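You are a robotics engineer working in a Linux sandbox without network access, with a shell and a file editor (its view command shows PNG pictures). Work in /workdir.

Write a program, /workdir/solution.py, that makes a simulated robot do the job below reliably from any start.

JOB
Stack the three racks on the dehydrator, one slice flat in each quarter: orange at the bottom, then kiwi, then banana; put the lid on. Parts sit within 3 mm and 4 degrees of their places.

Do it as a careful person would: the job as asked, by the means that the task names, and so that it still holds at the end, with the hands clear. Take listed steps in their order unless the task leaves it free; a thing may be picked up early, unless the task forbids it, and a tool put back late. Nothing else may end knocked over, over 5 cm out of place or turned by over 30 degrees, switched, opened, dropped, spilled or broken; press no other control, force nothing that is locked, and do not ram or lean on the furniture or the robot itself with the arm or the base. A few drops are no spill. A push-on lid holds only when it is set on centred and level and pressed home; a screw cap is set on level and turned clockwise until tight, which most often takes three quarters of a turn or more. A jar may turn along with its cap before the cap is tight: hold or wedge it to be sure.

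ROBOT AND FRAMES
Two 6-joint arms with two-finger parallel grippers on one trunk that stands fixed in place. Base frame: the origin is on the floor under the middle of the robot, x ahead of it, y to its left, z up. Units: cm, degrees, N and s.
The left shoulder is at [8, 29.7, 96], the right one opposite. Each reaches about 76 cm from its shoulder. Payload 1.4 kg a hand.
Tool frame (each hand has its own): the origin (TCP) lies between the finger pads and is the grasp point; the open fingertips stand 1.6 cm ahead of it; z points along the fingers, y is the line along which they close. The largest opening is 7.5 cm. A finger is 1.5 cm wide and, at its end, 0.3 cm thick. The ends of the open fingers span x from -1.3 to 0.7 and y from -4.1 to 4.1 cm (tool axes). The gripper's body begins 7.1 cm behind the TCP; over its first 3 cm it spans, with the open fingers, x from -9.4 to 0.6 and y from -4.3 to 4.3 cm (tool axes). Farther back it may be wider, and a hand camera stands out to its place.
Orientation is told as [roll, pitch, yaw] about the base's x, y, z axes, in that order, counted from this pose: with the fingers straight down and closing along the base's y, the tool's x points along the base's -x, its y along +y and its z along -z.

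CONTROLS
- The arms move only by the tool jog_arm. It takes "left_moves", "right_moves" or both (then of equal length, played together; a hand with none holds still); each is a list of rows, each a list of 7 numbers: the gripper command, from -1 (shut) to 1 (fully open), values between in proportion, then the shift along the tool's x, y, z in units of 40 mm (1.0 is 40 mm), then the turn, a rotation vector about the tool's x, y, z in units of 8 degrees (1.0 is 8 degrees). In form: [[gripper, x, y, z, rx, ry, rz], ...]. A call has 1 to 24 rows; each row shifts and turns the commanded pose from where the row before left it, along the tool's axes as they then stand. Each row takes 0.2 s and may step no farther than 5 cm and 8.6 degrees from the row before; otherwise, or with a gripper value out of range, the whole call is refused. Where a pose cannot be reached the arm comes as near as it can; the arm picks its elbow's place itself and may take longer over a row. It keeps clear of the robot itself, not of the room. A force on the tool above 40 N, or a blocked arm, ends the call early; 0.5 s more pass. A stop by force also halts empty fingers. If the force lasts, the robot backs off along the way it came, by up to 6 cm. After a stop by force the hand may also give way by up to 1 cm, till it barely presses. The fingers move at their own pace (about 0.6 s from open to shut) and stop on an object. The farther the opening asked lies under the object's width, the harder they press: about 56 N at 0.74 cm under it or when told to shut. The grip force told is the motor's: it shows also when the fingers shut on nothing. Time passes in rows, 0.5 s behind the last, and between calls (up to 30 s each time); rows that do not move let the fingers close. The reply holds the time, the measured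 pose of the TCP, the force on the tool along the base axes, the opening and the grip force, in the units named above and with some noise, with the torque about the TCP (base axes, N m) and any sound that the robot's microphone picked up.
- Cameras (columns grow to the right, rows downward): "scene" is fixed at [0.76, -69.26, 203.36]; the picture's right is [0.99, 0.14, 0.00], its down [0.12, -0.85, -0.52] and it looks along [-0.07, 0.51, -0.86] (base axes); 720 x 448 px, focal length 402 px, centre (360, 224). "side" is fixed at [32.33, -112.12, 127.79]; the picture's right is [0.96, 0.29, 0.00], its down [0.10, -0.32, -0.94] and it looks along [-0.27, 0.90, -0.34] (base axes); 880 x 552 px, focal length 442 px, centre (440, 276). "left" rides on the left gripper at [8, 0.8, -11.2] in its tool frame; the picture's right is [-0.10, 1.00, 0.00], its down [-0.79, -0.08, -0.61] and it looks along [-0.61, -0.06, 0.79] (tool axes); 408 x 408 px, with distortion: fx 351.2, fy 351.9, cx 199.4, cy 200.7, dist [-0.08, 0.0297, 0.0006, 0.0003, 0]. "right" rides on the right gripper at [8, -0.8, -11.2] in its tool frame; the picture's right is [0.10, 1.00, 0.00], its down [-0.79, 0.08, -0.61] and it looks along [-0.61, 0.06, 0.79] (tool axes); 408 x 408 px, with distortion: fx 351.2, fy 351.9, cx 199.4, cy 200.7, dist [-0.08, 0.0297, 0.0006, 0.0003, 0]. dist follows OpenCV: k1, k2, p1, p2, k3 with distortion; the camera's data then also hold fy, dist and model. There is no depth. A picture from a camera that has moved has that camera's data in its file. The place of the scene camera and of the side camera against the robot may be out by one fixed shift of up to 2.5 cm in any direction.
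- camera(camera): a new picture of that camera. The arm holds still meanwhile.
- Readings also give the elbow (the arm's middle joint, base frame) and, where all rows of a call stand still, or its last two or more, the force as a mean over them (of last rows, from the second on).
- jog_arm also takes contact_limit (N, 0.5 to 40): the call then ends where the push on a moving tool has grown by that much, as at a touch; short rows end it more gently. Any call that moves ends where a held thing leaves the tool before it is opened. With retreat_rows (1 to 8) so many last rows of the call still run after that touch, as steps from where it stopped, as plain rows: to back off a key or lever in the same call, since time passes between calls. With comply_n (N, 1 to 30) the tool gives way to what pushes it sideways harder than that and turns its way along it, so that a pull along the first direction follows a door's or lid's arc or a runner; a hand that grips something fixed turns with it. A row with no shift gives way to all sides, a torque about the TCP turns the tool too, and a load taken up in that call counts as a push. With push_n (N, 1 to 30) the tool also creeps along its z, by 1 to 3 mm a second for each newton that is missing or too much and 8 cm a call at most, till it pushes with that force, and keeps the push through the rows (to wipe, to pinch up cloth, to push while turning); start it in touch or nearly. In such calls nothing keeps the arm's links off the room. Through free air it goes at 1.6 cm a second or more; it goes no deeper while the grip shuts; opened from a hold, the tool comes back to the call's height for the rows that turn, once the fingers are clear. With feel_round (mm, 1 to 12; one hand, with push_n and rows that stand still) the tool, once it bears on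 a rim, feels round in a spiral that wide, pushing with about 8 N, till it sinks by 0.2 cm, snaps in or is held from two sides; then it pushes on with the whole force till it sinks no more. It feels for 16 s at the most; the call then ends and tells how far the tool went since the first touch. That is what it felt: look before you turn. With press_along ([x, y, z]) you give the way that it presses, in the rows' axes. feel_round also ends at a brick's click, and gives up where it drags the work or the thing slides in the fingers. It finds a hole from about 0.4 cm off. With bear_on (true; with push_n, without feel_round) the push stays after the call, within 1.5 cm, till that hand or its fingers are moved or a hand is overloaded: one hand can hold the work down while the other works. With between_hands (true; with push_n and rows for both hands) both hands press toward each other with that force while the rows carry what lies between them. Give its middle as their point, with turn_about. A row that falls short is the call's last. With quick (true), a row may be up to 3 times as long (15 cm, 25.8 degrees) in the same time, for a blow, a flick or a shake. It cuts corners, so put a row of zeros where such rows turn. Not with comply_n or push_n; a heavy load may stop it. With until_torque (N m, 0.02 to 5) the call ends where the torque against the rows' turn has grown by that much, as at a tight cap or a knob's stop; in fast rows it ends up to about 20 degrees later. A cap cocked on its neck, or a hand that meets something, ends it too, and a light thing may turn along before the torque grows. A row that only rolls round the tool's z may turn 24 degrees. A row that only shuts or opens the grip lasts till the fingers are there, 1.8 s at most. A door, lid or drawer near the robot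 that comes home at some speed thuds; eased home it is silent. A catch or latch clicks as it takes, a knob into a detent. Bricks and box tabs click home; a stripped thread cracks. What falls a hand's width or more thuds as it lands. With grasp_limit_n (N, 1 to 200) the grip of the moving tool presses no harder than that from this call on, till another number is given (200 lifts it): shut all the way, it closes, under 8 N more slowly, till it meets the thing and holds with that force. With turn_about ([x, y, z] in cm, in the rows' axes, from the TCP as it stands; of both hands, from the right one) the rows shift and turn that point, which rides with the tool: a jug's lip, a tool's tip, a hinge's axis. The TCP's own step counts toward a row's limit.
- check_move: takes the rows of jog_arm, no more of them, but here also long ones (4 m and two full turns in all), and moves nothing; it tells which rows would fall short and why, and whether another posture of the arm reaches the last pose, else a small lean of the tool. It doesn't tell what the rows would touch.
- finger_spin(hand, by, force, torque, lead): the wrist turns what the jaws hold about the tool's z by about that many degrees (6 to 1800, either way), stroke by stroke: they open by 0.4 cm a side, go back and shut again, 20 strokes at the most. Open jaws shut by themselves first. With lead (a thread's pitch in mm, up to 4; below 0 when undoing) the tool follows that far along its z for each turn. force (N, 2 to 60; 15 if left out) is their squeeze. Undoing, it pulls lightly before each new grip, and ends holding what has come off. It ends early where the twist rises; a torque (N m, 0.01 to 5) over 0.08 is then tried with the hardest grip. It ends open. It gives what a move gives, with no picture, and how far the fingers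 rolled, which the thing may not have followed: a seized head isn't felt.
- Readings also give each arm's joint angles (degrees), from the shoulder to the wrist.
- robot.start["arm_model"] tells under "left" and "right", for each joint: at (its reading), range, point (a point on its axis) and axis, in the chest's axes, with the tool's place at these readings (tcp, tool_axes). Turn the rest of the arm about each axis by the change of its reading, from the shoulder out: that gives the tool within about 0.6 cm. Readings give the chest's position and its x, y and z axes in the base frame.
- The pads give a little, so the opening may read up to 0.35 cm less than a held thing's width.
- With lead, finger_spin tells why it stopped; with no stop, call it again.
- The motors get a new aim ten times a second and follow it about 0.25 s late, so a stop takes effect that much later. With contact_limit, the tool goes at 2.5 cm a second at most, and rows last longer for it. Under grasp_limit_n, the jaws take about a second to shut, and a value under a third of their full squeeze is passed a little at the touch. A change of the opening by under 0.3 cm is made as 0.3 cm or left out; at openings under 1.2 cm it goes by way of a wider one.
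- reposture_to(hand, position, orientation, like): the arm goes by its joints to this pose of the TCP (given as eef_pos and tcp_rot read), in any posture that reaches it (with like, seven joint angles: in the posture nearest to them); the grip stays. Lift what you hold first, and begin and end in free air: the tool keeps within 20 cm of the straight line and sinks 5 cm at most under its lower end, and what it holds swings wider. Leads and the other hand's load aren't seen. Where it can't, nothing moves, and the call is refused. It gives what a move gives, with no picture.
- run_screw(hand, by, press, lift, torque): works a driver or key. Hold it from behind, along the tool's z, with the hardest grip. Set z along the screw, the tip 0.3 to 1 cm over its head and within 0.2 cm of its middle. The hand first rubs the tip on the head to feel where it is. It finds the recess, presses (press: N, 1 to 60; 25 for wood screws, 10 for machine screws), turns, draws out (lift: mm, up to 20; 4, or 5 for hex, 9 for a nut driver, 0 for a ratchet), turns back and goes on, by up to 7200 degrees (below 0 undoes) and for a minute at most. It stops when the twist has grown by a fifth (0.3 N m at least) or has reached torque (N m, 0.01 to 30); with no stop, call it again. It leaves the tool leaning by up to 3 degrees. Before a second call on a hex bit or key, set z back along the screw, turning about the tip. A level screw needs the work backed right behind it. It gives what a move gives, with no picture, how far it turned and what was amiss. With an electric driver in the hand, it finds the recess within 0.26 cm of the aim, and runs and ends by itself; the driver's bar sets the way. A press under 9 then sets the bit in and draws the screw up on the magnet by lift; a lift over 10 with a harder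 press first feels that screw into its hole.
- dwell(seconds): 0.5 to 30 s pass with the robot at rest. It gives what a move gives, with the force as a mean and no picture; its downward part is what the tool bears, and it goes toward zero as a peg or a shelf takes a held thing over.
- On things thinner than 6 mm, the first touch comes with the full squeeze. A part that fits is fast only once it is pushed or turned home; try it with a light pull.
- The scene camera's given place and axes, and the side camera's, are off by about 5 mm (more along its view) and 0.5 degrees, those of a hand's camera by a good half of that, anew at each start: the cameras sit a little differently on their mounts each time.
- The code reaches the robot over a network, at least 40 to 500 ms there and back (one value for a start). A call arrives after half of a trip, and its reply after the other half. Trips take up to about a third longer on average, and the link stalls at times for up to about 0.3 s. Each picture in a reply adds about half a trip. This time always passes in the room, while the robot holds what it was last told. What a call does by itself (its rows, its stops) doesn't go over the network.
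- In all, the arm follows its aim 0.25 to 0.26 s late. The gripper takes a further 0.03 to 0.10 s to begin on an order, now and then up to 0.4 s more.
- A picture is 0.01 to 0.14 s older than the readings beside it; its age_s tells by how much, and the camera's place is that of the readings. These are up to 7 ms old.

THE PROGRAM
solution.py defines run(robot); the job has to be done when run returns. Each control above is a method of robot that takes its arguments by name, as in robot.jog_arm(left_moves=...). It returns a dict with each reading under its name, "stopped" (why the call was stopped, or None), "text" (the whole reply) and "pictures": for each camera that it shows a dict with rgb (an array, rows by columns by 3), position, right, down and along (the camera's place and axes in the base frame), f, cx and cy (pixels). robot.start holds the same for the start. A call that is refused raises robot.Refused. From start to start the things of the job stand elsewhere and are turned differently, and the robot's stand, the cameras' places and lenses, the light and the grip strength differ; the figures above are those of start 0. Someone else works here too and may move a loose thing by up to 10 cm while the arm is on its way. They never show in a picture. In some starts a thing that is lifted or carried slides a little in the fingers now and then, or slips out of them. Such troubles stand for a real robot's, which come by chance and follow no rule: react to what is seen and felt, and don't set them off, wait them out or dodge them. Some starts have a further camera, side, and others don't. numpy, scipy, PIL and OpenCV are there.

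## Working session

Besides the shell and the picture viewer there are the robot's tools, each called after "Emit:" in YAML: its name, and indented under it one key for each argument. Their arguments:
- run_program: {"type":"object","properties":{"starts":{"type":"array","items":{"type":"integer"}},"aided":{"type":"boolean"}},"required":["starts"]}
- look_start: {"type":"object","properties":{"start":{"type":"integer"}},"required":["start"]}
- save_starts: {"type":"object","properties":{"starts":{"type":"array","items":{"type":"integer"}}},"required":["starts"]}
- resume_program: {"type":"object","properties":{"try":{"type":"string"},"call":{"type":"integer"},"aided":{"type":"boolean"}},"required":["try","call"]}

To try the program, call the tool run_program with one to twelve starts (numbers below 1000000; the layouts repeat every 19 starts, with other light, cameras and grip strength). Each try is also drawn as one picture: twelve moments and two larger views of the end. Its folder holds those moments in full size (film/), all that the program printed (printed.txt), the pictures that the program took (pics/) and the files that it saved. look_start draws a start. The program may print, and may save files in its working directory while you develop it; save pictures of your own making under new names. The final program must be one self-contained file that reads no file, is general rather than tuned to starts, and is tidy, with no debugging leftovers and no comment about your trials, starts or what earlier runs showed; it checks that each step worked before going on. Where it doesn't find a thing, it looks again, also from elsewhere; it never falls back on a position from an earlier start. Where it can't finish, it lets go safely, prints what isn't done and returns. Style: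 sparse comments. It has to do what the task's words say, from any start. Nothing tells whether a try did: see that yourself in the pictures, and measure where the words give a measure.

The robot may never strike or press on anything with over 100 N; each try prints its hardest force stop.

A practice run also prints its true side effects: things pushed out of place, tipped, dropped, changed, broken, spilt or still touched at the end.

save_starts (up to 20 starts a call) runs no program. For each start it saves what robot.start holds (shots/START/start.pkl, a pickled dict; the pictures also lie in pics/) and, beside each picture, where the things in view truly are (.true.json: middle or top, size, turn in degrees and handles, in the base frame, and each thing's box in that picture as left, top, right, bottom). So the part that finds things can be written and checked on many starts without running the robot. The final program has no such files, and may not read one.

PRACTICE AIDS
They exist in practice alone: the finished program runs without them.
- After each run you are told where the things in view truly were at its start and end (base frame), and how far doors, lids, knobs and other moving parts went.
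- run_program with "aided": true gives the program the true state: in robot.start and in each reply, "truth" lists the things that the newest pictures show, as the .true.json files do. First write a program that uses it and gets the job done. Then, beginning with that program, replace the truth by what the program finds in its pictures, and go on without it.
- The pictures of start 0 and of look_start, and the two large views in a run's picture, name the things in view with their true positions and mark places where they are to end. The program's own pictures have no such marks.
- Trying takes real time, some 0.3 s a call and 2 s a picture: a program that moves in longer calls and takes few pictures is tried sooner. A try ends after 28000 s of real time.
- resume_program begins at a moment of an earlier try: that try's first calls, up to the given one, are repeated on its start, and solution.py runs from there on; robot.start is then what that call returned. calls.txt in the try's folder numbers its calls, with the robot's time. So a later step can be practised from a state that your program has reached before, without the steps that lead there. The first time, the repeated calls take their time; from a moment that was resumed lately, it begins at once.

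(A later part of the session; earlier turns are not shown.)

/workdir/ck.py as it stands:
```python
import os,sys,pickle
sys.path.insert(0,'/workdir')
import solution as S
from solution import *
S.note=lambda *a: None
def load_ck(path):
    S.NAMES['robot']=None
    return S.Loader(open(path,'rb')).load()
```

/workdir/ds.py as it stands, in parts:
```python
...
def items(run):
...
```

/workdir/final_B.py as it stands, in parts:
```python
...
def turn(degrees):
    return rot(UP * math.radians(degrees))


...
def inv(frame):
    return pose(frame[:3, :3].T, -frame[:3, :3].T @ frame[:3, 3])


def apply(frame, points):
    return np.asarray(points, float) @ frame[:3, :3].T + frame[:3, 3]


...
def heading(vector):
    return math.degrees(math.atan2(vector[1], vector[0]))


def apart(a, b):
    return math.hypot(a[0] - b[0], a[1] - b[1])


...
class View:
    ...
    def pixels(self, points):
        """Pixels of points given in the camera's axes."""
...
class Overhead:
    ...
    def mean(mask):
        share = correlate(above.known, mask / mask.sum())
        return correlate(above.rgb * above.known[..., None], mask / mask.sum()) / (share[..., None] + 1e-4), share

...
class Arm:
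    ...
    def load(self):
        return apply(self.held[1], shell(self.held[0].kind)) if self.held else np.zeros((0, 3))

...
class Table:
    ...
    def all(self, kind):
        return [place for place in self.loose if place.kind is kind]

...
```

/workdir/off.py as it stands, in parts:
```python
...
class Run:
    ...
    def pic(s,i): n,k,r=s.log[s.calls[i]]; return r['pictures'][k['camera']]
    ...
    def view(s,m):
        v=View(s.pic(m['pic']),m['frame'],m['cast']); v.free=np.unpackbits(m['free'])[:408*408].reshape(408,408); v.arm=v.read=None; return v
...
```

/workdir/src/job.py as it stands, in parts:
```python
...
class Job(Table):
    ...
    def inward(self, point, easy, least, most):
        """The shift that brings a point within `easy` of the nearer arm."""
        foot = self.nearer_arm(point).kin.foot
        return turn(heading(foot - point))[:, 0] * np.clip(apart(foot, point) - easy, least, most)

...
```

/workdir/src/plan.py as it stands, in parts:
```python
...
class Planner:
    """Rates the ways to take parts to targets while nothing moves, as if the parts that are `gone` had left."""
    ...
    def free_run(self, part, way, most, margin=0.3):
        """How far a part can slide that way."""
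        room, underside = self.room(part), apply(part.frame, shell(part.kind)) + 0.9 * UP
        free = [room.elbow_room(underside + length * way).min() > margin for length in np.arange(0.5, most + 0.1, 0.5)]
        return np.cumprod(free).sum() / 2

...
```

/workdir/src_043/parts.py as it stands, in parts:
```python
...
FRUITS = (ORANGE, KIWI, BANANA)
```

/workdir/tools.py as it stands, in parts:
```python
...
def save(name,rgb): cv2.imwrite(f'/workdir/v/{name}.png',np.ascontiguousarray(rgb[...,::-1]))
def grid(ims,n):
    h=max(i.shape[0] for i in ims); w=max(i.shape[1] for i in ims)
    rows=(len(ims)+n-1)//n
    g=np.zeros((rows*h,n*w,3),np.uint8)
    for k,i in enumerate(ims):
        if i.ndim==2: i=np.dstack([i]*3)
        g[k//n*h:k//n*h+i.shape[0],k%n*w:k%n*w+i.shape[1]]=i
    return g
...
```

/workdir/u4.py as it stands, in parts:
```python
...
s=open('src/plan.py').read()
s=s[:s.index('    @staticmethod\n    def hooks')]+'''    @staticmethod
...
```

Emit:
run_program:
  starts: [245,247,240,253,259,262,263,264,266,267,278,272]
  aided: true

```text
start 245: the program ran to its end; ended at 1302 s after 662 calls; force stops 0; side effects: none; picture: runs/047_start245/film.png
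truly, at the start (base frame, cm): dehydrator base middle [53.8, 21.7, 78.2], turned -106.0 degrees; drying rack middle [53.9, 42.9, 76.0], turned -101.0 degrees; orange slice middle [57.9, 4.8, 75.0], turned 81.0 degrees; orange slice middle [56.7, -2.5, 75.0], turned 131.0 degrees; orange slice middle [55.5, -9.8, 75.0], turned -179.0 degrees; orange slice middle [54.4, -17.1, 75.0], turned -129.0 degrees; drying rack middle [77.8, 41.2, 76.0], turned -92.0 degrees; kiwi slice middle [51.0, 5.9, 75.0], turned 81.0 degrees; kiwi slice middle [49.8, -1.4, 75.0], turned 131.0 degrees; kiwi slice middle [48.6, -8.7, 75.0], turned -179.0 degrees; kiwi slice middle [47.5, -16.0, 75.0], turned -129.0 degrees; drying rack middle [64.1, 73.0, 76.0], turned -47.0 degrees; banana slice middle [45.0, 6.9, 75.1], turned 81.0 degrees; banana slice middle [41.5, -1.5, 75.1], turned 93.0 degrees; banana slice middle [42.0, -9.5, 75.1], turned 158.0 degrees; banana slice middle [39.6, -16.5, 75.1], turned -108.0 degrees
truly, at the end (base frame, cm): dehydrator base middle [53.8, 21.7, 78.2], turned -106.0 degrees; drying rack middle [53.8, 21.6, 83.8], turned -106.0 degrees; orange slice middle [50.8, 27.1, 82.7], turned 174.0 degrees; orange slice middle [56.8, 16.3, 82.7], turned 159.0 degrees; orange slice middle [48.4, 18.6, 82.7], turned -179.0 degrees; drying rack middle [53.7, 21.7, 90.4], turned -106.0 degrees; kiwi slice middle [48.3, 18.7, 86.0], turned 84.0 degrees; kiwi slice middle [56.8, 16.3, 86.0], turned 143.0 degrees; kiwi slice middle [50.7, 27.2, 86.0], turned -146.0 degrees; kiwi slice middle [59.2, 24.7, 86.0], turned -56.0 degrees; drying rack middle [53.8, 21.7, 87.1], turned -106.0 degrees; banana slice middle [50.6, 27.1, 89.4], turned 109.0 degrees;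 banana slice middle [48.3, 18.7, 89.4], turned 85.0 degrees; banana slice middle [56.7, 16.3, 89.4], turned -168.0 degrees; banana slice middle [59.1, 24.7, 89.4], turned -64.0 degrees; dehydrator lid middle [53.7, 21.7, 93.6], turned 74.0 degrees

start 247: the program ran to its end; ended at 1001 s after 489 calls; force stops 0; side effects: none; picture: runs/047_start247/film.png
truly, at the start (base frame, cm): dehydrator base middle [49.5, 28.6, 78.2], turned 95.0 degrees; drying rack middle [44.2, 48.3, 76.0], turned -81.0 degrees; orange slice middle [55.4, 11.0, 75.0], turned 97.0 degrees; orange slice middle [56.3, 3.7, 75.0], turned 147.0 degrees; orange slice middle [57.2, -3.7, 75.0], turned -163.0 degrees; orange slice middle [69.5, -11.7, 74.5], turned -106.0 degrees; drying rack middle [65.8, 59.0, 76.0], turned -84.0 degrees; kiwi slice middle [48.4, 10.2, 75.0], turned 97.0 degrees; kiwi slice middle [49.3, 2.8, 75.0], turned 147.0 degrees; kiwi slice middle [50.3, -4.5, 75.0], turned -163.0 degrees; kiwi slice middle [51.2, -11.9, 75.0], turned -113.0 degrees; drying rack middle [40.6, 77.7, 76.0], turned -77.0 degrees; banana slice middle [40.7, 6.4, 75.1], turned 14.0 degrees; banana slice middle [41.4, 0.5, 75.1], turned 44.0 degrees; banana slice middle [44.3, -5.3, 75.1], turned -163.0 degrees; banana slice middle [45.2, -12.6, 75.1], turned -113.0 degrees
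truly, at the end (base frame, cm): dehydrator base middle [49.5, 28.6, 78.2], turned 95.0 degrees; drying rack middle [49.5, 28.6, 83.8], turned -175.0 degrees; orange slice middle [53.4, 33.3, 82.7], turned 166.0 degrees; orange slice middle [45.6, 23.9, 82.7], turned 156.0 degrees; orange slice middle [54.2, 24.7, 82.7], turned -174.0 degrees; orange slice middle [44.7, 32.5, 82.7], turned -9.0 degrees; drying rack middle [49.6, 28.6, 90.4], turned -85.0 degrees; kiwi slice middle [53.5, 33.2, 86.0], turned -174.0 degrees; kiwi slice middle [45.5, 24.0, 86.0], turned 171.0 degrees; kiwi slice middle [44.9, 32.7, 86.0], turned -109.0 degrees; kiwi slice middle [54.3, 24.7, 86.0], turned -105.0 degrees; drying rack middle [49.5, 28.7, 87.1], turned -175.0 degrees; banana slice middle [44.7, 32.6, 89.4], turned 9.0 degrees; banana slice middle [45.6, 23.8, 89.4], turned 24.0 degrees; banana slice middle [54.3, 24.6, 89.4], turned -129.0 degrees; banana slice middle [53.6, 33.3, 89.4], turned -54.0 degrees
gave up the lid is out of reach

start 240: the program ran to its end; ended at 1494 s after 877 calls; force stops 0; side effects: none; picture: runs/047_start240/film.png
truly, at the start (base frame, cm): dehydrator base middle [56.8, 2.7, 78.2], turned -93.0 degrees; drying rack middle [55.1, 24.4, 76.0], turned -89.0 degrees; orange slice middle [57.9, -15.3, 75.0], turned 89.0 degrees; orange slice middle [57.8, -22.7, 75.0], turned 139.0 degrees; orange slice middle [57.6, -30.1, 75.0], turned -171.0 degrees; orange slice middle [57.5, -37.5, 75.0], turned -121.0 degrees; drying rack middle [77.0, 26.1, 76.0], turned -97.0 degrees; kiwi slice middle [50.9, -15.1, 75.0], turned 89.0 degrees; kiwi slice middle [50.8, -22.5, 75.0], turned 139.0 degrees; kiwi slice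 middle [50.6, -29.9, 75.0], turned -171.0 degrees; kiwi slice middle [50.5, -37.3, 75.0], turned -121.0 degrees; drying rack middle [56.1, 48.6, 76.0], turned 91.0 degrees; banana slice middle [42.7, -17.5, 75.1], turned -107.0 degrees; banana slice middle [42.6, -23.7, 75.1], turned 151.0 degrees; banana slice middle [44.6, -29.8, 75.1], turned -171.0 degrees; banana slice middle [44.5, -37.2, 75.1], turned -121.0 degrees
truly, at the end (base frame, cm): dehydrator base middle [54.4, 2.4, 78.2], turned -93.0 degrees; drying rack middle [54.3, 2.3, 83.8], turned -93.0 degrees; orange slice middle [58.9, 6.3, 82.7], turned 107.0 degrees; orange slice middle [50.1, 6.9, 82.7], turned 155.0 degrees; orange slice middle [49.8, -1.8, 82.7], turned 176.0 degrees; orange slice middle [58.5, -2.1, 82.7], turned -45.0 degrees; drying rack middle [54.3, 2.3, 90.4], turned -93.0 degrees; kiwi slice middle [58.4, -2.3, 86.0], turned 85.0 degrees; kiwi slice middle [50.3, 7.0, 86.0], turned 140.0 degrees; kiwi slice middle [59.0, 6.4, 86.0], turned -67.0 degrees; kiwi slice middle [49.9, -2.0, 86.0], turned -78.0 degrees; drying rack middle [54.4, 2.3, 87.1], turned -3.0 degrees; banana slice middle [58.8, 6.4, 89.4], turned -51.0 degrees; banana slice middle [50.0, 6.8, 89.4], turned 168.0 degrees; banana slice middle [49.7, -1.9, 89.4], turned -176.0 degrees; banana slice middle [58.6, -2.2, 89.4], turned -101.0 degrees

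start 253: the program ran to its end; ended at 1200 s after 593 calls; force stops 0; side effects: none; picture: runs/047_start253/film.png
truly, at the start (base frame, cm): dehydrator base middle [53.6, 19.1, 78.2], turned -82.0 degrees; drying rack middle [47.8, 40.6, 76.0], turned -86.0 degrees; orange slice middle [57.2, 1.5, 75.0], turned 92.0 degrees; orange slice middle [57.5, -5.9, 75.0], turned 142.0 degrees; orange slice middle [57.7, -13.3, 75.0], turned -168.0 degrees; orange slice middle [58.0, -20.7, 75.0], turned -118.0 degrees; drying rack middle [72.1, 43.9, 76.0], turned 17.0 degrees; kiwi slice middle [50.2, 1.2, 75.0], turned 92.0 degrees; kiwi slice middle [50.5, -6.2, 75.0], turned 142.0 degrees; kiwi slice middle [50.7, -13.6, 75.0], turned -168.0 degrees; kiwi slice middle [51.0, -21.0, 75.0], turned -118.0 degrees; drying rack middle [46.9, 62.8, 76.0], turned -101.0 degrees; banana slice middle [44.2, 1.0, 75.1], turned 92.0 degrees; banana slice middle [44.5, -6.4, 75.1], turned 142.0 degrees; banana slice middle [44.7, -13.8, 75.1], turned -168.0 degrees; banana slice middle [45.0, -21.2, 75.1], turned -118.0 degrees
truly, at the end (base frame, cm): dehydrator base middle [45.9, 17.3, 78.2], turned -82.0 degrees; drying rack middle [45.8, 17.3, 87.1], turned -172.0 degrees; orange slice middle [49.6, 22.2, 82.7], turned 154.0 degrees; orange slice middle [50.8, 13.7, 82.7], turned 135.0 degrees; orange slice middle [40.8, 21.1, 82.7], turned -151.0 degrees; orange slice middle [41.9, 12.4, 82.7], turned -160.0 degrees; drying rack middle [45.9, 17.4, 90.4], turned 8.0 degrees; kiwi slice middle [40.9, 21.1, 86.0], turned 120.0 degrees; kiwi slice middle [49.4, 22.2, 86.0], turned -141.0 degrees; kiwi slice middle [50.9, 13.6, 86.0],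 turned -153.0 degrees; kiwi slice middle [42.3, 12.4, 86.0], turned -115.0 degrees; drying rack middle [45.8, 17.4, 83.8], turned -172.0 degrees; banana slice middle [41.0, 21.2, 89.4], turned 84.0 degrees; banana slice middle [49.6, 22.3, 89.4], turned -175.0 degrees; banana slice middle [50.9, 13.7, 89.4], turned -142.0 degrees; banana slice middle [42.2, 12.4, 89.4], turned -75.0 degrees

start 259: the program ran to its end; ended at 1003 s after 581 calls; force stops 0; side effects: none; picture: runs/047_start259/film.png
truly, at the start (base frame, cm): dehydrator base middle [56.8, 2.7, 78.2], turned -93.0 degrees; drying rack middle [55.1, 24.4, 76.0], turned -89.0 degrees; orange slice middle [57.9, -15.3, 75.0], turned 89.0 degrees; orange slice middle [57.8, -22.7, 75.0], turned 139.0 degrees; orange slice middle [57.6, -30.1, 75.0], turned -171.0 degrees; orange slice middle [57.5, -37.5, 75.0], turned -121.0 degrees; drying rack middle [77.0, 26.1, 76.0], turned -97.0 degrees; kiwi slice middle [50.9, -15.1, 75.0], turned 89.0 degrees; kiwi slice middle [50.8, -22.5, 75.0], turned 139.0 degrees; kiwi slice middle [50.6, -29.9, 75.0], turned -171.0 degrees; kiwi slice middle [50.5, -37.3, 75.0], turned -121.0 degrees; drying rack middle [56.1, 48.6, 76.0], turned 91.0 degrees; banana slice middle [42.7, -17.5, 75.1], turned -107.0 degrees; banana slice middle [42.6, -23.7, 75.1], turned 151.0 degrees; banana slice middle [44.6, -29.8, 75.1], turned -171.0 degrees; banana slice middle [44.5, -37.2, 75.1], turned -121.0 degrees
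truly, at the end (base frame, cm): dehydrator base middle [54.2, 2.4, 78.2], turned -93.0 degrees; drying rack middle [54.1, 2.4, 83.8], turned -93.0 degrees; orange slice middle [58.7, 6.4, 82.7], turned 101.0 degrees; orange slice middle [49.4, -1.7, 82.7], turned 166.0 degrees; orange slice middle [58.3, -2.3, 82.7], turned -103.0 degrees; orange slice middle [49.9, 7.0, 82.7], turned -55.0 degrees; drying rack middle [77.0, 26.1, 76.0], turned -97.0 degrees; kiwi slice middle [58.8, 6.5, 86.0], turned 94.0 degrees; kiwi slice middle [58.4, -2.2, 86.0], turned -179.0 degrees; kiwi slice middle [50.2, 7.0, 86.0], turned -163.0 degrees; kiwi slice middle [49.6, -1.7, 86.0], turned -74.0 degrees; drying rack middle [54.2, 2.4, 87.1], turned -3.0 degrees; banana slice middle [42.7, -17.5, 75.1], turned -107.0 degrees; banana slice middle [42.6, -23.7, 75.1], turned 151.0 degrees; banana slice middle [44.6, -29.8, 75.1], turned -171.0 degrees; banana slice middle [44.5, -37.2, 75.1], turned -121.0 degrees
gave up the rack is out of reach

start 262: the program ran to its end; ended at 1085 s after 561 calls; force stops 0; side effects: none; picture: runs/047_start262/film.png
truly, at the start (base frame, cm): dehydrator base middle [52.0, 30.3, 78.2], turned -96.0 degrees; drying rack middle [50.4, 51.8, 76.0], turned -96.0 degrees; orange slice middle [55.0, 12.2, 75.0], turned 89.0 degrees; orange slice middle [54.9, 4.8, 75.0], turned 139.0 degrees; orange slice middle [54.8, -2.6, 75.0], turned -171.0 degrees; orange slice middle [54.7, -10.0, 75.0], turned -121.0 degrees; drying rack middle [71.6, 53.1, 76.0], turned -99.0 degrees; kiwi slice middle [48.0, 12.3, 75.0], turned 89.0 degrees; kiwi slice middle [47.9, 4.9, 75.0], turned 139.0 degrees; kiwi slice middle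 [47.8, -2.5, 75.0], turned -171.0 degrees; kiwi slice middle [47.7, -9.9, 75.0], turned -121.0 degrees; drying rack middle [50.4, 72.3, 76.0], turned -90.0 degrees; banana slice middle [40.7, 11.2, 75.1], turned 47.0 degrees; banana slice middle [41.9, 5.0, 75.1], turned 139.0 degrees; banana slice middle [41.8, -2.4, 75.1], turned -171.0 degrees; banana slice middle [41.7, -9.8, 75.1], turned -121.0 degrees
truly, at the end (base frame, cm): dehydrator base middle [52.0, 30.3, 78.2], turned -96.0 degrees; drying rack middle [52.1, 30.2, 83.8], turned -96.0 degrees; orange slice middle [47.2, 26.4, 82.7], turned 136.0 degrees; orange slice middle [56.0, 25.5, 82.7], turned 167.0 degrees; orange slice middle [56.9, 34.2, 82.7], turned -33.0 degrees; drying rack middle [52.0, 30.3, 90.4], turned -96.0 degrees; kiwi slice middle [47.2, 26.4, 86.0], turned 108.0 degrees; kiwi slice middle [48.1, 35.1, 86.0], turned 173.0 degrees; kiwi slice middle [56.8, 34.1, 86.0], turned -97.0 degrees; kiwi slice middle [55.9, 25.4, 86.0], turned -113.0 degrees; drying rack middle [52.1, 30.2, 87.1], turned -96.0 degrees; banana slice middle [47.2, 26.4, 89.4], turned 51.0 degrees; banana slice middle [48.2, 35.1, 89.4], turned 178.0 degrees; banana slice middle [56.7, 34.2, 89.4], turned -127.0 degrees; banana slice middle [55.8, 25.5, 89.4], turned -79.0 degrees; dehydrator lid middle [51.9, 30.4, 93.6], turned -96.0 degrees

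start 263: the program ran to its end; ended at 970 s after 547 calls; force stops 0; side effects: none; picture: runs/047_start263/film.png
truly, at the start (base frame, cm): dehydrator base middle [49.5, 29.9, 78.2], turned 88.0 degrees; drying rack middle [47.9, 50.4, 76.0], turned -90.0 degrees; orange slice middle [56.0, 14.1, 75.0], turned 92.0 degrees; orange slice middle [56.2, 6.8, 75.0], turned 142.0 degrees; orange slice middle [56.4, -0.6, 75.0], turned -168.0 degrees; orange slice middle [56.7, -8.0, 75.0], turned -118.0 degrees; drying rack middle [69.6, 56.5, 76.0], turned -86.0 degrees; kiwi slice middle [49.0, 13.9, 75.0], turned 92.0 degrees; kiwi slice middle [49.2, 6.5, 75.0], turned 142.0 degrees; kiwi slice middle [49.4, -0.9, 75.0], turned -168.0 degrees; kiwi slice middle [49.7, -8.3, 75.0], turned -118.0 degrees; drying rack middle [48.3, 75.8, 76.0], turned -87.0 degrees; banana slice middle [40.9, 12.5, 75.1], turned -148.0 degrees; banana slice middle [43.2, 6.3, 75.1], turned 142.0 degrees; banana slice middle [43.4, -1.1, 75.1], turned -168.0 degrees; banana slice middle [43.4, -6.2, 75.1], turned 176.0 degrees
truly, at the end (base frame, cm): dehydrator base middle [49.5, 29.9, 78.2], turned 88.0 degrees; drying rack middle [49.5, 29.9, 83.8], turned -92.0 degrees; orange slice middle [44.9, 25.7, 82.7], turned 145.0 degrees; orange slice middle [53.8, 25.4, 82.7], turned 174.0 degrees; orange slice middle [54.0, 34.1, 82.7], turned -35.0 degrees; drying rack middle [49.5, 29.8, 90.4], turned -92.0 degrees; kiwi slice middle [44.9, 25.6, 86.0], turned 149.0 degrees; kiwi slice middle [45.4, 34.3, 86.0], turned 178.0 degrees; kiwi slice middle [53.7, 25.4, 86.0], turned -170.0 degrees; kiwi slice middle [54.1, 34.0, 86.0], turned -36.0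 degrees; drying rack middle [49.5, 29.8, 87.1], turned 178.0 degrees; banana slice middle [45.3, 34.3, 89.4], turned -141.0 degrees; banana slice middle [44.9, 25.7, 89.4], turned 164.0 degrees; banana slice middle [53.7, 25.4, 89.4], turned -136.0 degrees; banana slice middle [54.1, 34.0, 89.4], turned -142.0 degrees; dehydrator lid middle [49.4, 29.9, 93.6], turned -92.0 degrees

start 264: the program ran to its end; ended at 1457 s after 704 calls; force stops 0; side effects: none; picture: runs/047_start264/film.png
truly, at the start (base frame, cm): dehydrator base middle [53.8, 21.7, 78.2], turned -106.0 degrees; drying rack middle [53.9, 42.9, 76.0], turned -101.0 degrees; orange slice middle [57.9, 4.8, 75.0], turned 81.0 degrees; orange slice middle [56.7, -2.5, 75.0], turned 131.0 degrees; orange slice middle [55.5, -9.8, 75.0], turned -179.0 degrees; orange slice middle [54.4, -17.1, 75.0], turned -129.0 degrees; drying rack middle [77.8, 41.2, 76.0], turned -92.0 degrees; kiwi slice middle [51.0, 5.9, 75.0], turned 81.0 degrees; kiwi slice middle [49.8, -1.4, 75.0], turned 131.0 degrees; kiwi slice middle [48.6, -8.7, 75.0], turned -179.0 degrees; kiwi slice middle [47.5, -16.0, 75.0], turned -129.0 degrees; drying rack middle [64.1, 73.0, 76.0], turned -47.0 degrees; banana slice middle [45.0, 6.9, 75.1], turned 81.0 degrees; banana slice middle [41.5, -1.5, 75.1], turned 93.0 degrees; banana slice middle [42.0, -9.5, 75.1], turned 158.0 degrees; banana slice middle [39.6, -16.5, 75.1], turned -108.0 degrees
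truly, at the end (base frame, cm): dehydrator base middle [53.8, 21.7, 78.2], turned -106.0 degrees; drying rack middle [53.8, 21.7, 83.8], turned -106.0 degrees; orange slice middle [56.7, 16.1, 82.7], turned 97.0 degrees; orange slice middle [59.1, 24.6, 82.7], turned -112.0 degrees; orange slice middle [48.3, 18.7, 82.7], turned 169.0 degrees; drying rack middle [53.8, 21.6, 90.4], turned -106.0 degrees; kiwi slice middle [50.8, 27.1, 86.0], turned 99.0 degrees; kiwi slice middle [48.4, 18.7, 86.0], turned 144.0 degrees; kiwi slice middle [56.7, 16.2, 86.0], turned 169.0 degrees; kiwi slice middle [59.2, 24.6, 86.0], turned -83.0 degrees; drying rack middle [53.8, 21.6, 87.1], turned -106.0 degrees; banana slice middle [50.6, 27.1, 89.4], turned 109.0 degrees; banana slice middle [48.3, 18.7, 89.4], turned 85.0 degrees; banana slice middle [56.6, 16.3, 89.4], turned -169.0 degrees; banana slice middle [59.1, 24.6, 89.4], turned -74.0 degrees; dehydrator lid middle [53.7, 21.7, 93.6], turned 73.0 degrees

start 266: the program ran to its end; ended at 977 s after 575 calls; force stops 0; side effects: none; picture: runs/047_start266/film.png
truly, at the start (base frame, cm): dehydrator base middle [49.5, 28.6, 78.2], turned 95.0 degrees; drying rack middle [44.2, 48.3, 76.0], turned -81.0 degrees; orange slice middle [55.4, 11.0, 75.0], turned 97.0 degrees; orange slice middle [56.3, 3.7, 75.0], turned 147.0 degrees; orange slice middle [57.2, -3.7, 75.0], turned -163.0 degrees; orange slice middle [69.5, -11.7, 74.5], turned -106.0 degrees; drying rack middle [65.8, 59.0, 76.0], turned -84.0 degrees; kiwi slice middle [48.4, 10.2, 75.0], turned 97.0 degrees; kiwi slice middle [49.3, 2.8, 75.0], turned 147.0 degrees; kiwi slice middle [50.2, -4.5, 75.0], turned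 -163.0 degrees; kiwi slice middle [51.2, -11.9, 75.0], turned -113.0 degrees; drying rack middle [40.6, 77.7, 76.0], turned -77.0 degrees; banana slice middle [40.7, 6.4, 75.1], turned 14.0 degrees; banana slice middle [41.4, 0.5, 75.1], turned 44.0 degrees; banana slice middle [44.3, -5.3, 75.1], turned -163.0 degrees; banana slice middle [45.2, -12.6, 75.1], turned -113.0 degrees
truly, at the end (base frame, cm): dehydrator base middle [49.5, 28.6, 78.2], turned 95.0 degrees; drying rack middle [49.5, 28.6, 83.8], turned -175.0 degrees; orange slice middle [53.5, 33.3, 82.7], turned 96.0 degrees; orange slice middle [44.7, 32.5, 82.7], turned -149.0 degrees; orange slice middle [54.2, 24.7, 82.7], turned -174.0 degrees; orange slice middle [45.5, 23.9, 82.7], turned -95.0 degrees; drying rack middle [49.6, 28.6, 90.4], turned -85.0 degrees; kiwi slice middle [44.8, 32.6, 86.0], turned 152.0 degrees; kiwi slice middle [54.3, 24.6, 86.0], turned 145.0 degrees; kiwi slice middle [45.6, 24.0, 86.0], turned -129.0 degrees; kiwi slice middle [53.4, 33.3, 86.0], turned -39.0 degrees; drying rack middle [49.5, 28.6, 87.1], turned -175.0 degrees; banana slice middle [45.5, 23.9, 89.4], turned -6.0 degrees; banana slice middle [44.9, 32.6, 89.4], turned 38.0 degrees; banana slice middle [53.7, 33.3, 89.4], turned -119.0 degrees; banana slice middle [54.3, 24.6, 89.4], turned -69.0 degrees

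start 267: the program ran to its end; ended at 1231 s after 603 calls; force stops 0; side effects: none; picture: runs/047_start267/film.png
truly, at the start (base frame, cm): dehydrator base middle [50.6, 27.7, 78.2], turned -89.0 degrees; drying rack middle [48.6, 51.5, 76.0], turned -94.0 degrees; orange slice middle [56.1, 9.2, 75.0], turned 87.0 degrees; orange slice middle [55.8, 1.8, 75.0], turned 137.0 degrees; orange slice middle [55.4, -5.6, 75.0], turned -173.0 degrees; orange slice middle [55.0, -13.0, 75.0], turned -123.0 degrees; drying rack middle [72.8, 58.5, 76.0], turned -177.0 degrees; kiwi slice middle [49.1, 9.6, 75.0], turned 87.0 degrees; kiwi slice middle [48.8, 2.2, 75.0], turned 137.0 degrees; kiwi slice middle [48.4, -5.2, 75.0], turned -173.0 degrees; kiwi slice middle [48.0, -12.6, 75.0], turned -123.0 degrees; drying rack middle [49.1, 74.2, 76.0], turned -15.0 degrees; banana slice middle [43.2, 9.9, 75.1], turned 87.0 degrees; banana slice middle [42.8, 2.5, 75.1], turned 137.0 degrees; banana slice middle [42.4, -4.9, 75.1], turned -173.0 degrees; banana slice middle [42.0, -12.3, 75.1], turned -123.0 degrees
truly, at the end (base frame, cm): dehydrator base middle [50.6, 27.7, 78.2], turned -89.0 degrees; drying rack middle [50.7, 27.6, 83.8], turned -89.0 degrees; orange slice middle [46.4, 23.3, 82.7], turned 8.0 degrees; orange slice middle [46.2, 32.0, 82.7], turned -161.0 degrees; orange slice middle [55.1, 32.1, 82.7], turned -117.0 degrees; orange slice middle [55.1, 23.3, 82.7], turned -123.0 degrees; drying rack middle [50.6, 27.7, 90.4], turned -179.0 degrees; kiwi slice middle [46.3, 32.0, 86.0], turned 82.0 degrees; kiwi slice middle [55.1, 23.4, 86.0], turned 69.0 degrees; kiwi slice middle [55.0, 32.0, 86.0], turned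 -87.0 degrees; kiwi slice middle [46.4, 23.3, 86.0], turned -83.0 degrees; drying rack middle [50.7, 27.7, 87.1], turned -89.0 degrees; banana slice middle [55.1, 32.1, 89.4], turned 118.0 degrees; banana slice middle [46.3, 23.2, 89.4], turned 168.0 degrees; banana slice middle [46.2, 32.0, 89.4], turned -132.0 degrees; banana slice middle [55.0, 23.4, 89.4], turned -82.0 degrees

start 278: the program ran to its end; ended at 1651 s after 893 calls; force stops 0; side effects: none; picture: runs/047_start278/film.png
truly, at the start (base frame, cm): dehydrator base middle [56.8, 2.7, 78.2], turned -93.0 degrees; drying rack middle [55.1, 24.4, 76.0], turned -89.0 degrees; orange slice middle [57.9, -15.3, 75.0], turned 89.0 degrees; orange slice middle [57.8, -22.7, 75.0], turned 139.0 degrees; orange slice middle [57.6, -30.1, 75.0], turned -171.0 degrees; orange slice middle [57.5, -37.5, 75.0], turned -121.0 degrees; drying rack middle [77.0, 26.1, 76.0], turned -97.0 degrees; kiwi slice middle [50.9, -15.1, 75.0], turned 89.0 degrees; kiwi slice middle [50.8, -22.5, 75.0], turned 139.0 degrees; kiwi slice middle [50.6, -29.9, 75.0], turned -171.0 degrees; kiwi slice middle [50.5, -37.3, 75.0], turned -121.0 degrees; drying rack middle [56.1, 48.6, 76.0], turned 91.0 degrees; banana slice middle [42.7, -17.5, 75.1], turned -107.0 degrees; banana slice middle [42.6, -23.7, 75.1], turned 151.0 degrees; banana slice middle [44.6, -29.8, 75.1], turned -171.0 degrees; banana slice middle [44.5, -37.2, 75.1], turned -121.0 degrees
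truly, at the end (base frame, cm): dehydrator base middle [54.3, 2.3, 78.2], turned -93.0 degrees; drying rack middle [54.4, 2.4, 83.8], turned -93.0 degrees; orange slice middle [59.3, 6.6, 82.7], turned 105.0 degrees; orange slice middle [50.3, 7.0, 82.7], turned 145.0 degrees; orange slice middle [49.9, -1.7, 82.7], turned -172.0 degrees; orange slice middle [58.5, -2.2, 82.7], turned -45.0 degrees; drying rack middle [54.6, 2.2, 90.4], turned -93.0 degrees; kiwi slice middle [59.0, 6.5, 86.0], turned 116.0 degrees; kiwi slice middle [49.9, -1.8, 86.0], turned 116.0 degrees; kiwi slice middle [58.5, -2.4, 86.0], turned -116.0 degrees; kiwi slice middle [50.3, 6.9, 86.0], turned -64.0 degrees; drying rack middle [54.5, 2.3, 87.1], turned -3.0 degrees; banana slice middle [59.2, 6.3, 89.4], turned -45.0 degrees; banana slice middle [50.5, 6.9, 89.4], turned -170.0 degrees; banana slice middle [58.5, -2.4, 89.4], turned -143.0 degrees; banana slice middle [49.8, -1.7, 89.4], turned -113.0 degrees

start 272: the program ran to its end; ended at 1102 s after 650 calls; force stops 0; side effects: none; picture: runs/047_start272/film.png
truly, at the start (base frame, cm): dehydrator base middle [53.6, 19.1, 78.2], turned -82.0 degrees; drying rack middle [47.8, 40.6, 76.0], turned -86.0 degrees; orange slice middle [57.2, 1.4, 75.0], turned 92.0 degrees; orange slice middle [57.5, -6.0, 75.0], turned 142.0 degrees; orange slice middle [57.7, -13.3, 75.0], turned -168.0 degrees; orange slice middle [58.0, -20.7, 75.0], turned -118.0 degrees; drying rack middle [72.1, 43.9, 76.0], turned 17.0 degrees; kiwi slice middle [50.2, 1.2, 75.0], turned 92.0 degrees; kiwi slice middle [50.5, -6.2, 75.0], turned 142.0 degrees; kiwi slice middle [50.7, -13.6, 75.0], turned -168.0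 degrees; kiwi slice middle [51.0, -21.0, 75.0], turned -118.0 degrees; drying rack middle [46.9, 62.8, 76.0], turned -101.0 degrees; banana slice middle [44.2, 1.0, 75.1], turned 92.0 degrees; banana slice middle [44.5, -6.4, 75.1], turned 142.0 degrees; banana slice middle [44.7, -13.8, 75.1], turned -168.0 degrees; banana slice middle [45.0, -21.2, 75.1], turned -118.0 degrees
truly, at the end (base frame, cm): dehydrator base middle [53.6, 19.1, 78.2], turned -82.0 degrees; drying rack middle [53.7, 19.1, 87.1], turned -172.0 degrees; orange slice middle [57.4, 24.0, 82.7], turned 165.0 degrees; orange slice middle [58.5, 15.4, 82.7], turned 134.0 degrees; orange slice middle [49.9, 14.2, 82.7], turned -153.0 degrees; orange slice middle [48.8, 22.9, 82.7], turned -79.0 degrees; drying rack middle [53.6, 19.1, 90.4], turned 8.0 degrees; kiwi slice middle [48.8, 22.9, 86.0], turned 150.0 degrees; kiwi slice middle [49.8, 14.2, 86.0], turned 170.0 degrees; kiwi slice middle [58.5, 15.3, 86.0], turned -145.0 degrees; kiwi slice middle [57.4, 24.1, 86.0], turned -79.0 degrees; drying rack middle [53.7, 19.1, 83.8], turned -172.0 degrees; banana slice middle [48.7, 23.0, 89.4], turned 130.0 degrees; banana slice middle [49.8, 14.2, 89.4], turned 164.0 degrees; banana slice middle [57.3, 24.1, 89.4], turned -119.0 degrees; banana slice middle [58.5, 15.3, 89.4], turned -85.0 degrees
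```

```bash
cd /workdir; python3 fin.py 47; for f in runs/047_start*/notes.txt; do echo $f $(tail -1 $f); grep -E -A4 "PULL lid" $f | grep -E "PULL|drawn" | cut -d']' -f2- | cut -c1-90| paste -s; grep TROUBLE $f | cut -d']' -f2- | cut -c9-60 | paste -s; done
```

```text
240 R83.8(1,-1,0d,t0) o1.4/2.7 o0.6/1.9 o1.1/0.6 o2.1/1.1 | R87.1(1,0,0d,t0) k1.4/1.7 k1.1/0.4 k0.4/1.4 k1.9/2.8 | R90.4(1,-1,0d,t0) b1.1/2.5 b1.9/3.3 b0.6/1.8 b1.9/0.6
245 R83.8(1,0,0d,t0) o0.8/0.2 o1.2/0.2 o0.2/1.0 | R87.1(0,0,0d,t0) k0.8/0.8 k0.2/0.2 k1.3/1.3 k0.2/0.2 | R90.4(0,-1,0d,t0) b1.0/2.0 b0.2/0.8 b0.2/1.0 b0.2/1.2 | L93.6(0,-1,0d,t0)
247 R83.8(0,0,0d,t0) o0.9/0.9 o0.9/0.9 o0.9/0.9 o1.0/1.0 | R87.1(1,-0,0d,t0) k2.5/1.5 k0.5/1.5 k1.5/1.9 k0.6/1.0 | R90.4(-0,-1,0d,t0) b1.6/0.6 b0.6/1.0 b0.5/0.6 b0.5/1.3
253 R83.8(-1,-1,0d,t0) o1.6/0.5 o0.6/1.4 o0.6/1.7 o1.8/2.8 | R87.1(-0,-1,0d,t0) k0.9/0.9 k1.4/2.3 k1.6/0.6 k2.3/1.4 | R90.4(-1,0,0d,t0) b0.9/1.8 b0.5/0.6 b0.6/1.4 b0.6/0.5
259 R83.8(0,-1,0d,t0) o1.4/1.8 o1.1/2.0 o1.1/1.1 o0.6/1.6 | R87.1(0,0,0d,t0) k0.4/0.4 k0.6/0.6 k1.4/1.4 k0.4/0.4
262 R83.8(1,1,0d,t0) o1.3/0.1 o1.3/0.1 o1.1/1.0 o1.0/0.9 | R87.1(1,1,0d,t0) k1.3/0.1 k1.3/0.1 k1.1/1.0 k1.0/0.9 | R90.4(0,0,0d,t0) b0.1/0.1 b1.0/1.0 b1.1/1.1 b1.0/1.0
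263 R83.8(0,0,0d,t0) o1.8/1.8 o0.7/0.7 o0.8/0.8 o0.4/0.4 | R87.1(-1,-0,0d,t0) k0.7/1.0 k1.3/1.8 k1.3/0.4 k0.7/1.4 | R90.4(-1,-0,0d,t0) b0.4/1.3 b1.4/0.7 b1.3/0.4 b0.7/1.4
264 R83.8(0,0,0d,t0) o1.3/1.3 o2.1/2.1 o1.6/1.6 o0.8/0.8 | R87.1(1,0,0d,t0) k0.8/0.2 k1.0/0.2 k1.0/1.3 k0.2/1.0 | R90.4(1,0,0d,t0) b2.1/2.0 b1.3/0.8 b2.3/2.0 b1.2/1.6
266 R83.8(0,0,0d,t0) o0.5/0.5 o1.0/1.0 o0.9/0.9 o0.5/0.5 | R87.1(0,0,0d,t0) k0.5/0.5 k0.6/0.6 k1.7/1.7 k0.9/0.9 | R90.4(-0,-1,0d,t0) b1.3/0.5 b0.5/1.5 b1.3/2.2 b0.5/0.6
267 R83.8(1,1,0d,t0) o1.6/1.2 o1.1/0.6 o1.1/2.0 o0.6/1.1 | R87.1(0,1,0d,t0) k0.6/1.6 k0.6/0.4 k1.6/1.8 k0.6/1.2 | R90.4(0,0,0d,t0) b2.0/2.0 b0.4/0.4 b0.6/0.6 b0.6/0.6
272 R83.8(0,1,0d,t0) o0.5/0.9 o1.5/0.5 o0.9/0.5 o0.9/1.6 | R87.1(0,1,0d,t0) k0.9/1.6 k1.8/0.9 k1.6/0.9 k0.6/0.9 | R90.4(0,0,0d,t0) b1.8/1.8 b0.9/0.9 b0.6/0.6 b0.9/0.9
278 R83.8(-1,1,0d,t0) o3.0/4.3 o0.4/1.7 o1.1/2.5 o0.4/1.2 | R87.1(-0,2,0d,t0) k1.2/1.1 k0.4/2.1 k1.7/1.1 k0.6/1.4 | R90.4(1,3,0d,t0) b0.4/3.3 b1.1/3.4 b2.4/1.1 b3.1/1.8
runs/047_start240/notes.txt [875 1487 p172] DONE
 PULL lid [ 78.43 -35.66  74.71] [-5.47  5.45  0.02] 33.00 -1.00	 drawn [-4.42  3.39 -0.01]
 the hand cannot get at the orange	 the banana lies elsewhere
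runs/047_start245/notes.txt [661 1297 p131] DONE
 PULL lid [ 78.56 -19.27  75.5 ] [-9.07 -7.31  0.05] 37.00 0.00	 drawn [-8.36 -4.81 -0.14]
 the hand cannot get at the banana
runs/047_start247/notes.txt [488 995 p116] GAVE UP the lid is out of reach
 PULL lid [75.52  2.47 75.41] [-2.62 -0.9   0.01] 33.00 1.00	 drawn [-2.   -0.08  0.17]	 PULL lid [73.52  2.37 75.59] [-1.71 -0.55  0.  ] 28.00 1.00	 drawn [-0.81  0.38 -0.02]
 the place for the orange has changed	 the lid is out of reach	 the lid is out of reach	 the lid is out of reach	 the lid is out of reach	 the lid is out of reach	 the lid is out of reach	 the lid is out of reach	 the lid is out of reach	 the lid is out of reach
runs/047_start253/notes.txt [592 1195 p129] DONE
 PULL lid [ 77.6  -16.85  75.26] [-1.74 -2.15  0.01] 33.00 1.00	 drawn [-1.33 -0.7  -0.02]

runs/047_start259/notes.txt [579 995 p122] GAVE UP the rack is out of reach

 the hand cannot get at the orange	 the orange lies elsewhere	 the place for the kiwi has changed	 the place for the kiwi has changed	 the rack is out of reach	 the rack is out of reach	 the rack is out of reach	 the rack is out of reach	 the rack is out of reach	 the rack is out of reach	 the rack is out of reach	 the rack is out of reach	 the rack is out of reach
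runs/047_start262/notes.txt [560 1080 p121] DONE
 PULL lid [75.74 -3.79 75.42] [-3.   -5.46  0.02] 33.00 1.00	 drawn [-3.49 -4.45  0.09]
 the right arm was stopped on its way
runs/047_start263/notes.txt [546 965 p122] DONE
 PULL lid [73.15  2.06 75.4 ] [-2.24  2.99  0.03] 37.00 0.00	 drawn [-2.02  2.04  0.18]
 the left arm was stopped on its way
runs/047_start264/notes.txt [703 1451 p140] DONE
 PULL lid [ 78.64 -19.21  75.51] [-9.53 -7.64  0.02] 33.00 -1.00	 drawn [-9.16 -5.1   0.17]
 the hand cannot get at the banana
runs/047_start266/notes.txt [574 973 p129] DONE
 PULL lid [75.32  2.34 75.49] [-2.76  2.5   0.03] 40.00 0.00	 drawn [-2.38  1.36 -0.01]	 PULL lid [72.94  3.69 75.48] [-1.69  1.51  0.01] 33.00 0.00	 drawn [-1.24  0.3  -0.01]

runs/047_start267/notes.txt [602 1226 p129] DONE
 PULL lid [ 77.66 -10.32  75.8 ] [-8.07 -8.35  0.07] 40.00 0.00	 drawn [-7.4  -7.36  0.22]
 the rack does not show	 the rack does not show	 the rack does not show
runs/047_start272/notes.txt [649 1097 p128] DONE
 PULL lid [ 78.08 -16.59  75.29] [-2.04 -2.53  0.01] 33.00 -1.00	 drawn [-1.9  -1.53  0.09]

runs/047_start278/notes.txt [891 1643 p159] DONE
 PULL lid [ 78.8  -35.26  74.97] [-3.36  3.33  0.02] 33.00 -1.00	 drawn [-3.81  1.88  0.01]
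 the hand cannot get at the banana
```

```bash
cd /workdir && grep -n -B6 -m1 "rack is out of reach" runs/047_start259/notes.txt | cut -c1-200; cat > u6.py <<'E'
from ck import *
job=load_ck('runs/047_start259/ck%s.pkl'%sys.argv[1])
for p in job.loose: print(p.kind.name,p.centre,p.height)
r=job.all(Rack)[0]; P=Planner(job); w=job.inward(r.centre,56,5.5,17.5)
print([P.free_run(r,turn(heading(w)+a)[:,0],15) for a in range(-40,41,10)])
E
python3 u6.py $(ls runs/047_start259 | grep ck | tr -dc '0-9\n' | sort -n | tail -1); grep -B4 -A3 "stopped on its way" runs/047_start26[23]/notes.txt | cut -c14-250
```

```text
236-[544 942 p105] load 1.00 35 [-1.8 -0.2  0.6  0.   0.3  0. ] err[ 14.  -1. -11.] t0 0.20
237-[544 942 p105] low None None
238-[544 942 p105] at put [ 0.9 -0.   0.2 -0.   0.1 -0. ] F [0.3, -0.4, 0.9] T[58.8, 6.5, 86.1] 4 t0
239-[547 945 p106] laid [0. 0. 0.] true (array([4.38, 4.34]), 0, 0.4) 0
240-[547 945 p106] ck
241-[549 949 p107] FINAL [ 1.03 -0.01] [-0.02  0.07] [0.01 0.57] [0.13 0.06]
242:[549 949 p107] TROUBLE the rack is out of reach
rack [78.25 25.81 73.42] 0.4
lid [ 78.93 -35.29  74.47] 1.45
banana [ 44.04 -17.71  74.82] 1.7999999999999972
banana [67.06 17.39 74.32] 1.2999999999999972
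banana [ 46.01 -30.16  74.82] 1.7999999999999972
banana [ 45.88 -37.57  74.81] 1.792439476618
banana [ 43.94 -23.9   74.82] 1.7999999999999972
kiwi [50.94 -1.85 85.64] 12.599999999999994
kiwi [51.52  6.85 85.64] 12.599999999999994
kiwi [59.69 -2.38 85.64] 12.599999999999994
kiwi [60.17  6.37 85.64] 12.599999999999994
[np.float64(0.0), np.float64(0.0), np.float64(0.0), np.float64(0.0), np.float64(0.0), np.float64(0.0), np.float64(0.0), np.float64(0.0), np.float64(0.0)]
t262/notes.txt-[483 919 p108] MOVE lid right 6.27 lean 52 [72.26 -8.26 75.5 ] to [49.74  5.67 75.9 ]  False
t262/notes.txt-[487 936 p109] seen lid [-0.  -0.4 -1.1 -0.   0.1 -0.1] None
t262/notes.txt-[490 942 p109] at grasp [-0.4 -0.5  0.3  0.   0.2  0.2] lag [2.9 0.5 0.7 0.1 0.3 0.1] F [-3.0, -1.2, 0.2]
t262/notes.txt-[495 949 p109] STOP stopped in row 4 (right hand): the held thing left the tool; the commanded pose is now the measured one
t262/notes.txt:[495 949 p109] TROUBLE the right arm was stopped on its way
t262/notes.txt-[498 952 p109] lost lid [66.35 -4.61 81.72]
t262/notes.txt-[500 955 p109] ck
t262/notes.txt-[506 972 p111] FINAL [-0.51  0.1 ] [0.41 0.24] [-0.62  0.07] [0.96 0.22]

t263/notes.txt-[204 378 p55] MOVE rack left 5.45 lean 36 [49.8  74.88 74.36] to [50.18 28.96 85.46]  True
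t263/notes.txt-[206 385 p56] seen rack [ 0.8  0.2  0.9  0.2 -0.2 -0. ] err[ 15. -10.   1.] t0
t263/notes.txt-[210 392 p56] at grasp [-0.7  0.1 -0.1  0.2  0.1  0. ] lag [ 1.5 -1.   1.  -0.3  0.3 -0.4] F [-1.2, -0.6, -0.6]
t263/notes.txt-[214 398 p56] STOP stopped in row 5 (left hand): the held thing left the tool; the commanded pose is now the measured one
t263/notes.txt:[214 398 p56] TROUBLE the left arm was stopped on its way
t263/notes.txt-[216 400 p56] lost rack [49.17 74.37 85.19]
t263/notes.txt-[217 401 p56] ck
t263/notes.txt-[221 408 p58] FINAL [-0.92 -0.02] [ 0.99 -1.24] [ 0.41 -0.14] [-0.68 -0.58]
```

```bash
cd /workdir && cat > u7.py <<'E'
from ck import *
import glob
for d in sorted(glob.glob('runs/04[137]_start*')+glob.glob('runs/03[78]_start*')):
    cks=sorted(int(f.split('ck')[-1][:-4]) for f in glob.glob(d+'/ck*.pkl'))
    seen={}
    for c in cks[1::3]:
        job=load_ck(f'{d}/ck{c}.pkl')
        for f in FRUITS:
            if len(job.all(f))>4: seen.setdefault(f.name,[]).append(c)
        if len(job.all(Rack))+len(job.all(Lid))+len(job.stack)>5: seen.setdefault('sq',[]).append(c)
    if seen: print(d[5:],{k:(v[0],v[-1]) for k,v in seen.items()})
M=pickle.load(open('runs/047_start259/meas.pkl','rb'))
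for m in M:
    if m['kind']=='banana' and m['fit'] and apart(m['fit'][0][:3,3],np.array([67,17.4,0]))<3: print(m['pic'],m['fit'][1:],m['fit'][0][:3,3],m['frame'][:3,3],m['sig'])
E
python3 u7.py; cat off.py | head -40; sed -n '/^class Fruit/,$p' src/parts.py
```

```text
037_start107 {'banana': (262, 816)}
037_start126 {'banana': (202, 415)}
037_start98 {'banana': (127, 406)}
038_start105 {'banana': (164, 650)}
038_start126 {'banana': (274, 1047)}
038_start64 {'banana': (184, 184)}
041_start223 {'banana': (209, 209)}
043_start235 {'banana': (172, 172)}
047_start240 {'banana': (188, 548)}
047_start259 {'banana': (58, 571)}
047_start267 {'banana': (118, 118)}
047_start278 {'banana': (233, 817)}
24 (0.7096774193548387, 22, None) [66.87 17.46 74.58] [40.64 12.93 98.65] 14750.9296875
from tools import *
def note(*a): pass
G=lib('kin','see','models','parts','find','arm','room','table','plan','job'); G['note']=note; globals().update(G)
KINDS={k.name:k for k in (Rack,Lid,*FRUITS)}
class Run:
    def __init__(s,run):
        s.log=log(run); s.meas=pickle.load(open(rundir(run)+'/meas.pkl','rb'))
        s.calls=[i for i,l in enumerate(s.log) if l[0]=='camera']
    def pic(s,i): n,k,r=s.log[s.calls[i]]; return r['pictures'][k['camera']]
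    def truth(s,i):
        r=s.log[s.calls[i]][2]
        return r.get('truth') or s.log[s.calls[i]-1][2].get('truth',[])
    def last(s,i): return [l for l in s.log[:s.calls[i]] if l[0]!='camera'][-1][2]
    def view(s,m):
        v=View(s.pic(m['pic']),m['frame'],m['cast']); v.free=np.unpackbits(m['free'])[:408*408].reshape(408,408); v.arm=v.read=None; return v
    def of(s,pic,kind): return [m for m in s.meas if m['pic']==pic and m['kind']==kind and abs(m['sig']-(s.pic(pic)['rgb'][:9,:9]/m['cast']).mean(2).sum())<.5]
def tframe(t,kind): return pose(turn(t['yaw']),[*t['centre'][:2],(sum(t['foot_top_z'])-t['size'][2])/2+kind.origin])
def true_in_room(R,pic,name):
    """true frames of slices in the room frame of this picture, by way of the rack fit"""
    m=[m for m in R.of(pic,'rack') if m['fit']]
    if not m: return None,[]
    m=m[-1]; F=m['fit'][0]; T=R.truth(pic); racks=[t for t in T if 'rack' in t['name'] and t['centre'][2]>80]
    if not racks: return None,[]
    r=tframe(max(racks,key=lambda t:t['centre'][2]),Rack); d=heading(F[:3,0])-heading(r[:3,0]); r=r@pose(turn(d-wrap(d,90)))
    return R.view(m),[F@inv(r)@tframe(t,KINDS[name]) for t in T if name in t['name'] and t['centre'][2]>r[2,3]]
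class Fruit:
    """A kind of slice. Its origin is the middle of the upper face."""

    spare = 1.1

    def __init__(self, name, radius, thickness, ease, hue, leeway, flesh=None):
        self.name, self.radius, self.origin, self.flesh = name, radius, thickness, flesh
        self.width, self.ease, self.hold = 2 * radius, ease, 0.5 - thickness
        self.hue, self.leeway = np.array(hue), np.array(leeway)
        self.solids = [block(0, 0, 0, radius=radius)]

    def marks(self, eye, gap):
        """The edge of the flesh inside the peel, or else the outline of the whole slice."""
        out = circle(1, 0, 48)
        rim = out * [1, gap / self.width, 1]
        if self.flesh:
            return marks(self.flesh[0] * rim, -out)
        return marks(self.radius * rim - np.outer(out @ eye > self.radius, (self.origin - 0.1) * UP), -out, BORDER)

    def measure(self, view, guess, gap=None):
        """With a gap, the slice is held: squashed along its y, and free to swing about it."""
        if self.flesh:
            view = view.tinted(np.maximum(view.rgb @ np.float32(self.flesh[1]), 0))
        else:
            view = view.tinted(100 + tone(smooth(view.rgb, 0.7) / 255 + 0.06) * np.float32([100, 100, 25]))
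        faint = 0.03 if gap or self.flesh else 0.015

        def fitted(rise, sway):
            fit = Fit(view, inv(view.frame) @ guess, [1, 1, rise], [*sway, 0.5])
            for reach, limit in ((14, 0.7), (8, 0.4), (5, 0.25), (4, 0.2)):
                fit.refine(self.marks(fit.eye, gap or self.width), reach, limit=limit, faint=faint, uneven=0.03 * self.radius)
            return fit

        fit = fitted(0.4, (0.5, 4 if gap else 0.5))
        if 0.3 < fit.share < 0.75 and np.linalg.norm(fit.eye) < 30:
            tipped = fitted(1.0, (15, 15))
            fit = tipped if tipped.share > max(fit.share + 0.15, 0.8) and tipped.count >= 30 else fit
        return fit if fit.share > 0.65 and fit.count >= 16 else None


ORANGE = Fruit("orange", 2.75, 1.1, 0.07, (0.27, 0.55), (0.18, 0.25), flesh=(2.585, (0, 1, 0)))
KIWI = Fruit("kiwi", 2.3, 1.1, -0.03, (-0.22, 0.85), (0.15, 0.42), flesh=(2.18, (-0.6, 1.6, -0.8)))
BANANA = Fruit("banana", 1.65, 1.3, 0.05, (0.03, 0.18), (0.12, 0.2))
FRUITS = (ORANGE, KIWI, BANANA)
```

```bash
cd /workdir && cat > u8.py <<'E'
from off import *
import glob
ims=[]; real=[]
for d in sorted(glob.glob('runs/04[137]_start*')+glob.glob('runs/03[78]_start*')):
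    run=(int(d[5:8]),int(d.split('start')[1])); R=Run(run)
    T=np.array([t['centre'] for l in R.log for t in l[2].get('truth',[]) if 'banana' in t['name']]); T=np.unique(T,axis=0)
    for m in R.meas:
        if m['kind']=='banana' and m['fit']:
            p=m['fit'][0][:3,3]; away=np.linalg.norm(p-m['frame'][:3,3])
            if np.linalg.norm((T-p)[:,:2],axis=1).min()>3.5:
                pics=[i for i in range(m['pic']+1) if abs(m['sig']-(R.pic(i)['rgb'][:9,:9]/m['cast']).mean(2).sum())<.5] if m['pic']<30 else [m['pic']]
                if not pics: continue
                m['pic']=pics[-1]; v=R.view(m); u=v.pixels(apply(inv(v.frame),p[None]))[0]
                im=cv2.resize(cv2.getRectSubPix(R.pic(m['pic'])['rgb'],(90,90),tuple(map(float,u))),(150,150))
                cv2.putText(im,'%d p%d'%(run[1],m['pic']),(2,12),0,.4,(255,0,0),1); cv2.putText(im,'%.2f/%d %.0f z%.0f'%(*m['fit'][1:3],away,p[2]),(2,146),0,.4,(255,0,0),1); ims.append(im)
            elif p[2]<77: real.append((away,*m['fit'][1:3]))
print(len(ims),len(real)); real=np.array(real)
for a,b in ((0,25),(25,35),(35,50)):
    r=real[(real[:,0]>a)&(real[:,0]<=b)]; print(a,b,len(r),np.percentile(r[:,1],[1,5,10,25,50]).round(2),np.percentile(r[:,2],[1,5,10,25,50]))
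save('g',grid(ims[:60],10))
E
timeout 570 python3 u8.py
```

```text
20 2096
0 25 1079 [0.67 0.73 0.79 0.94 1.  ] [18. 25. 27. 34. 41.]
25 35 207 [0.69 0.75 0.81 0.93 1.  ] [17.18 23.   25.6  32.   40.  ]
35 50 810 [0.71 0.79 0.83 0.9  1.  ] [21.09 27.   33.   40.   47.  ]
```

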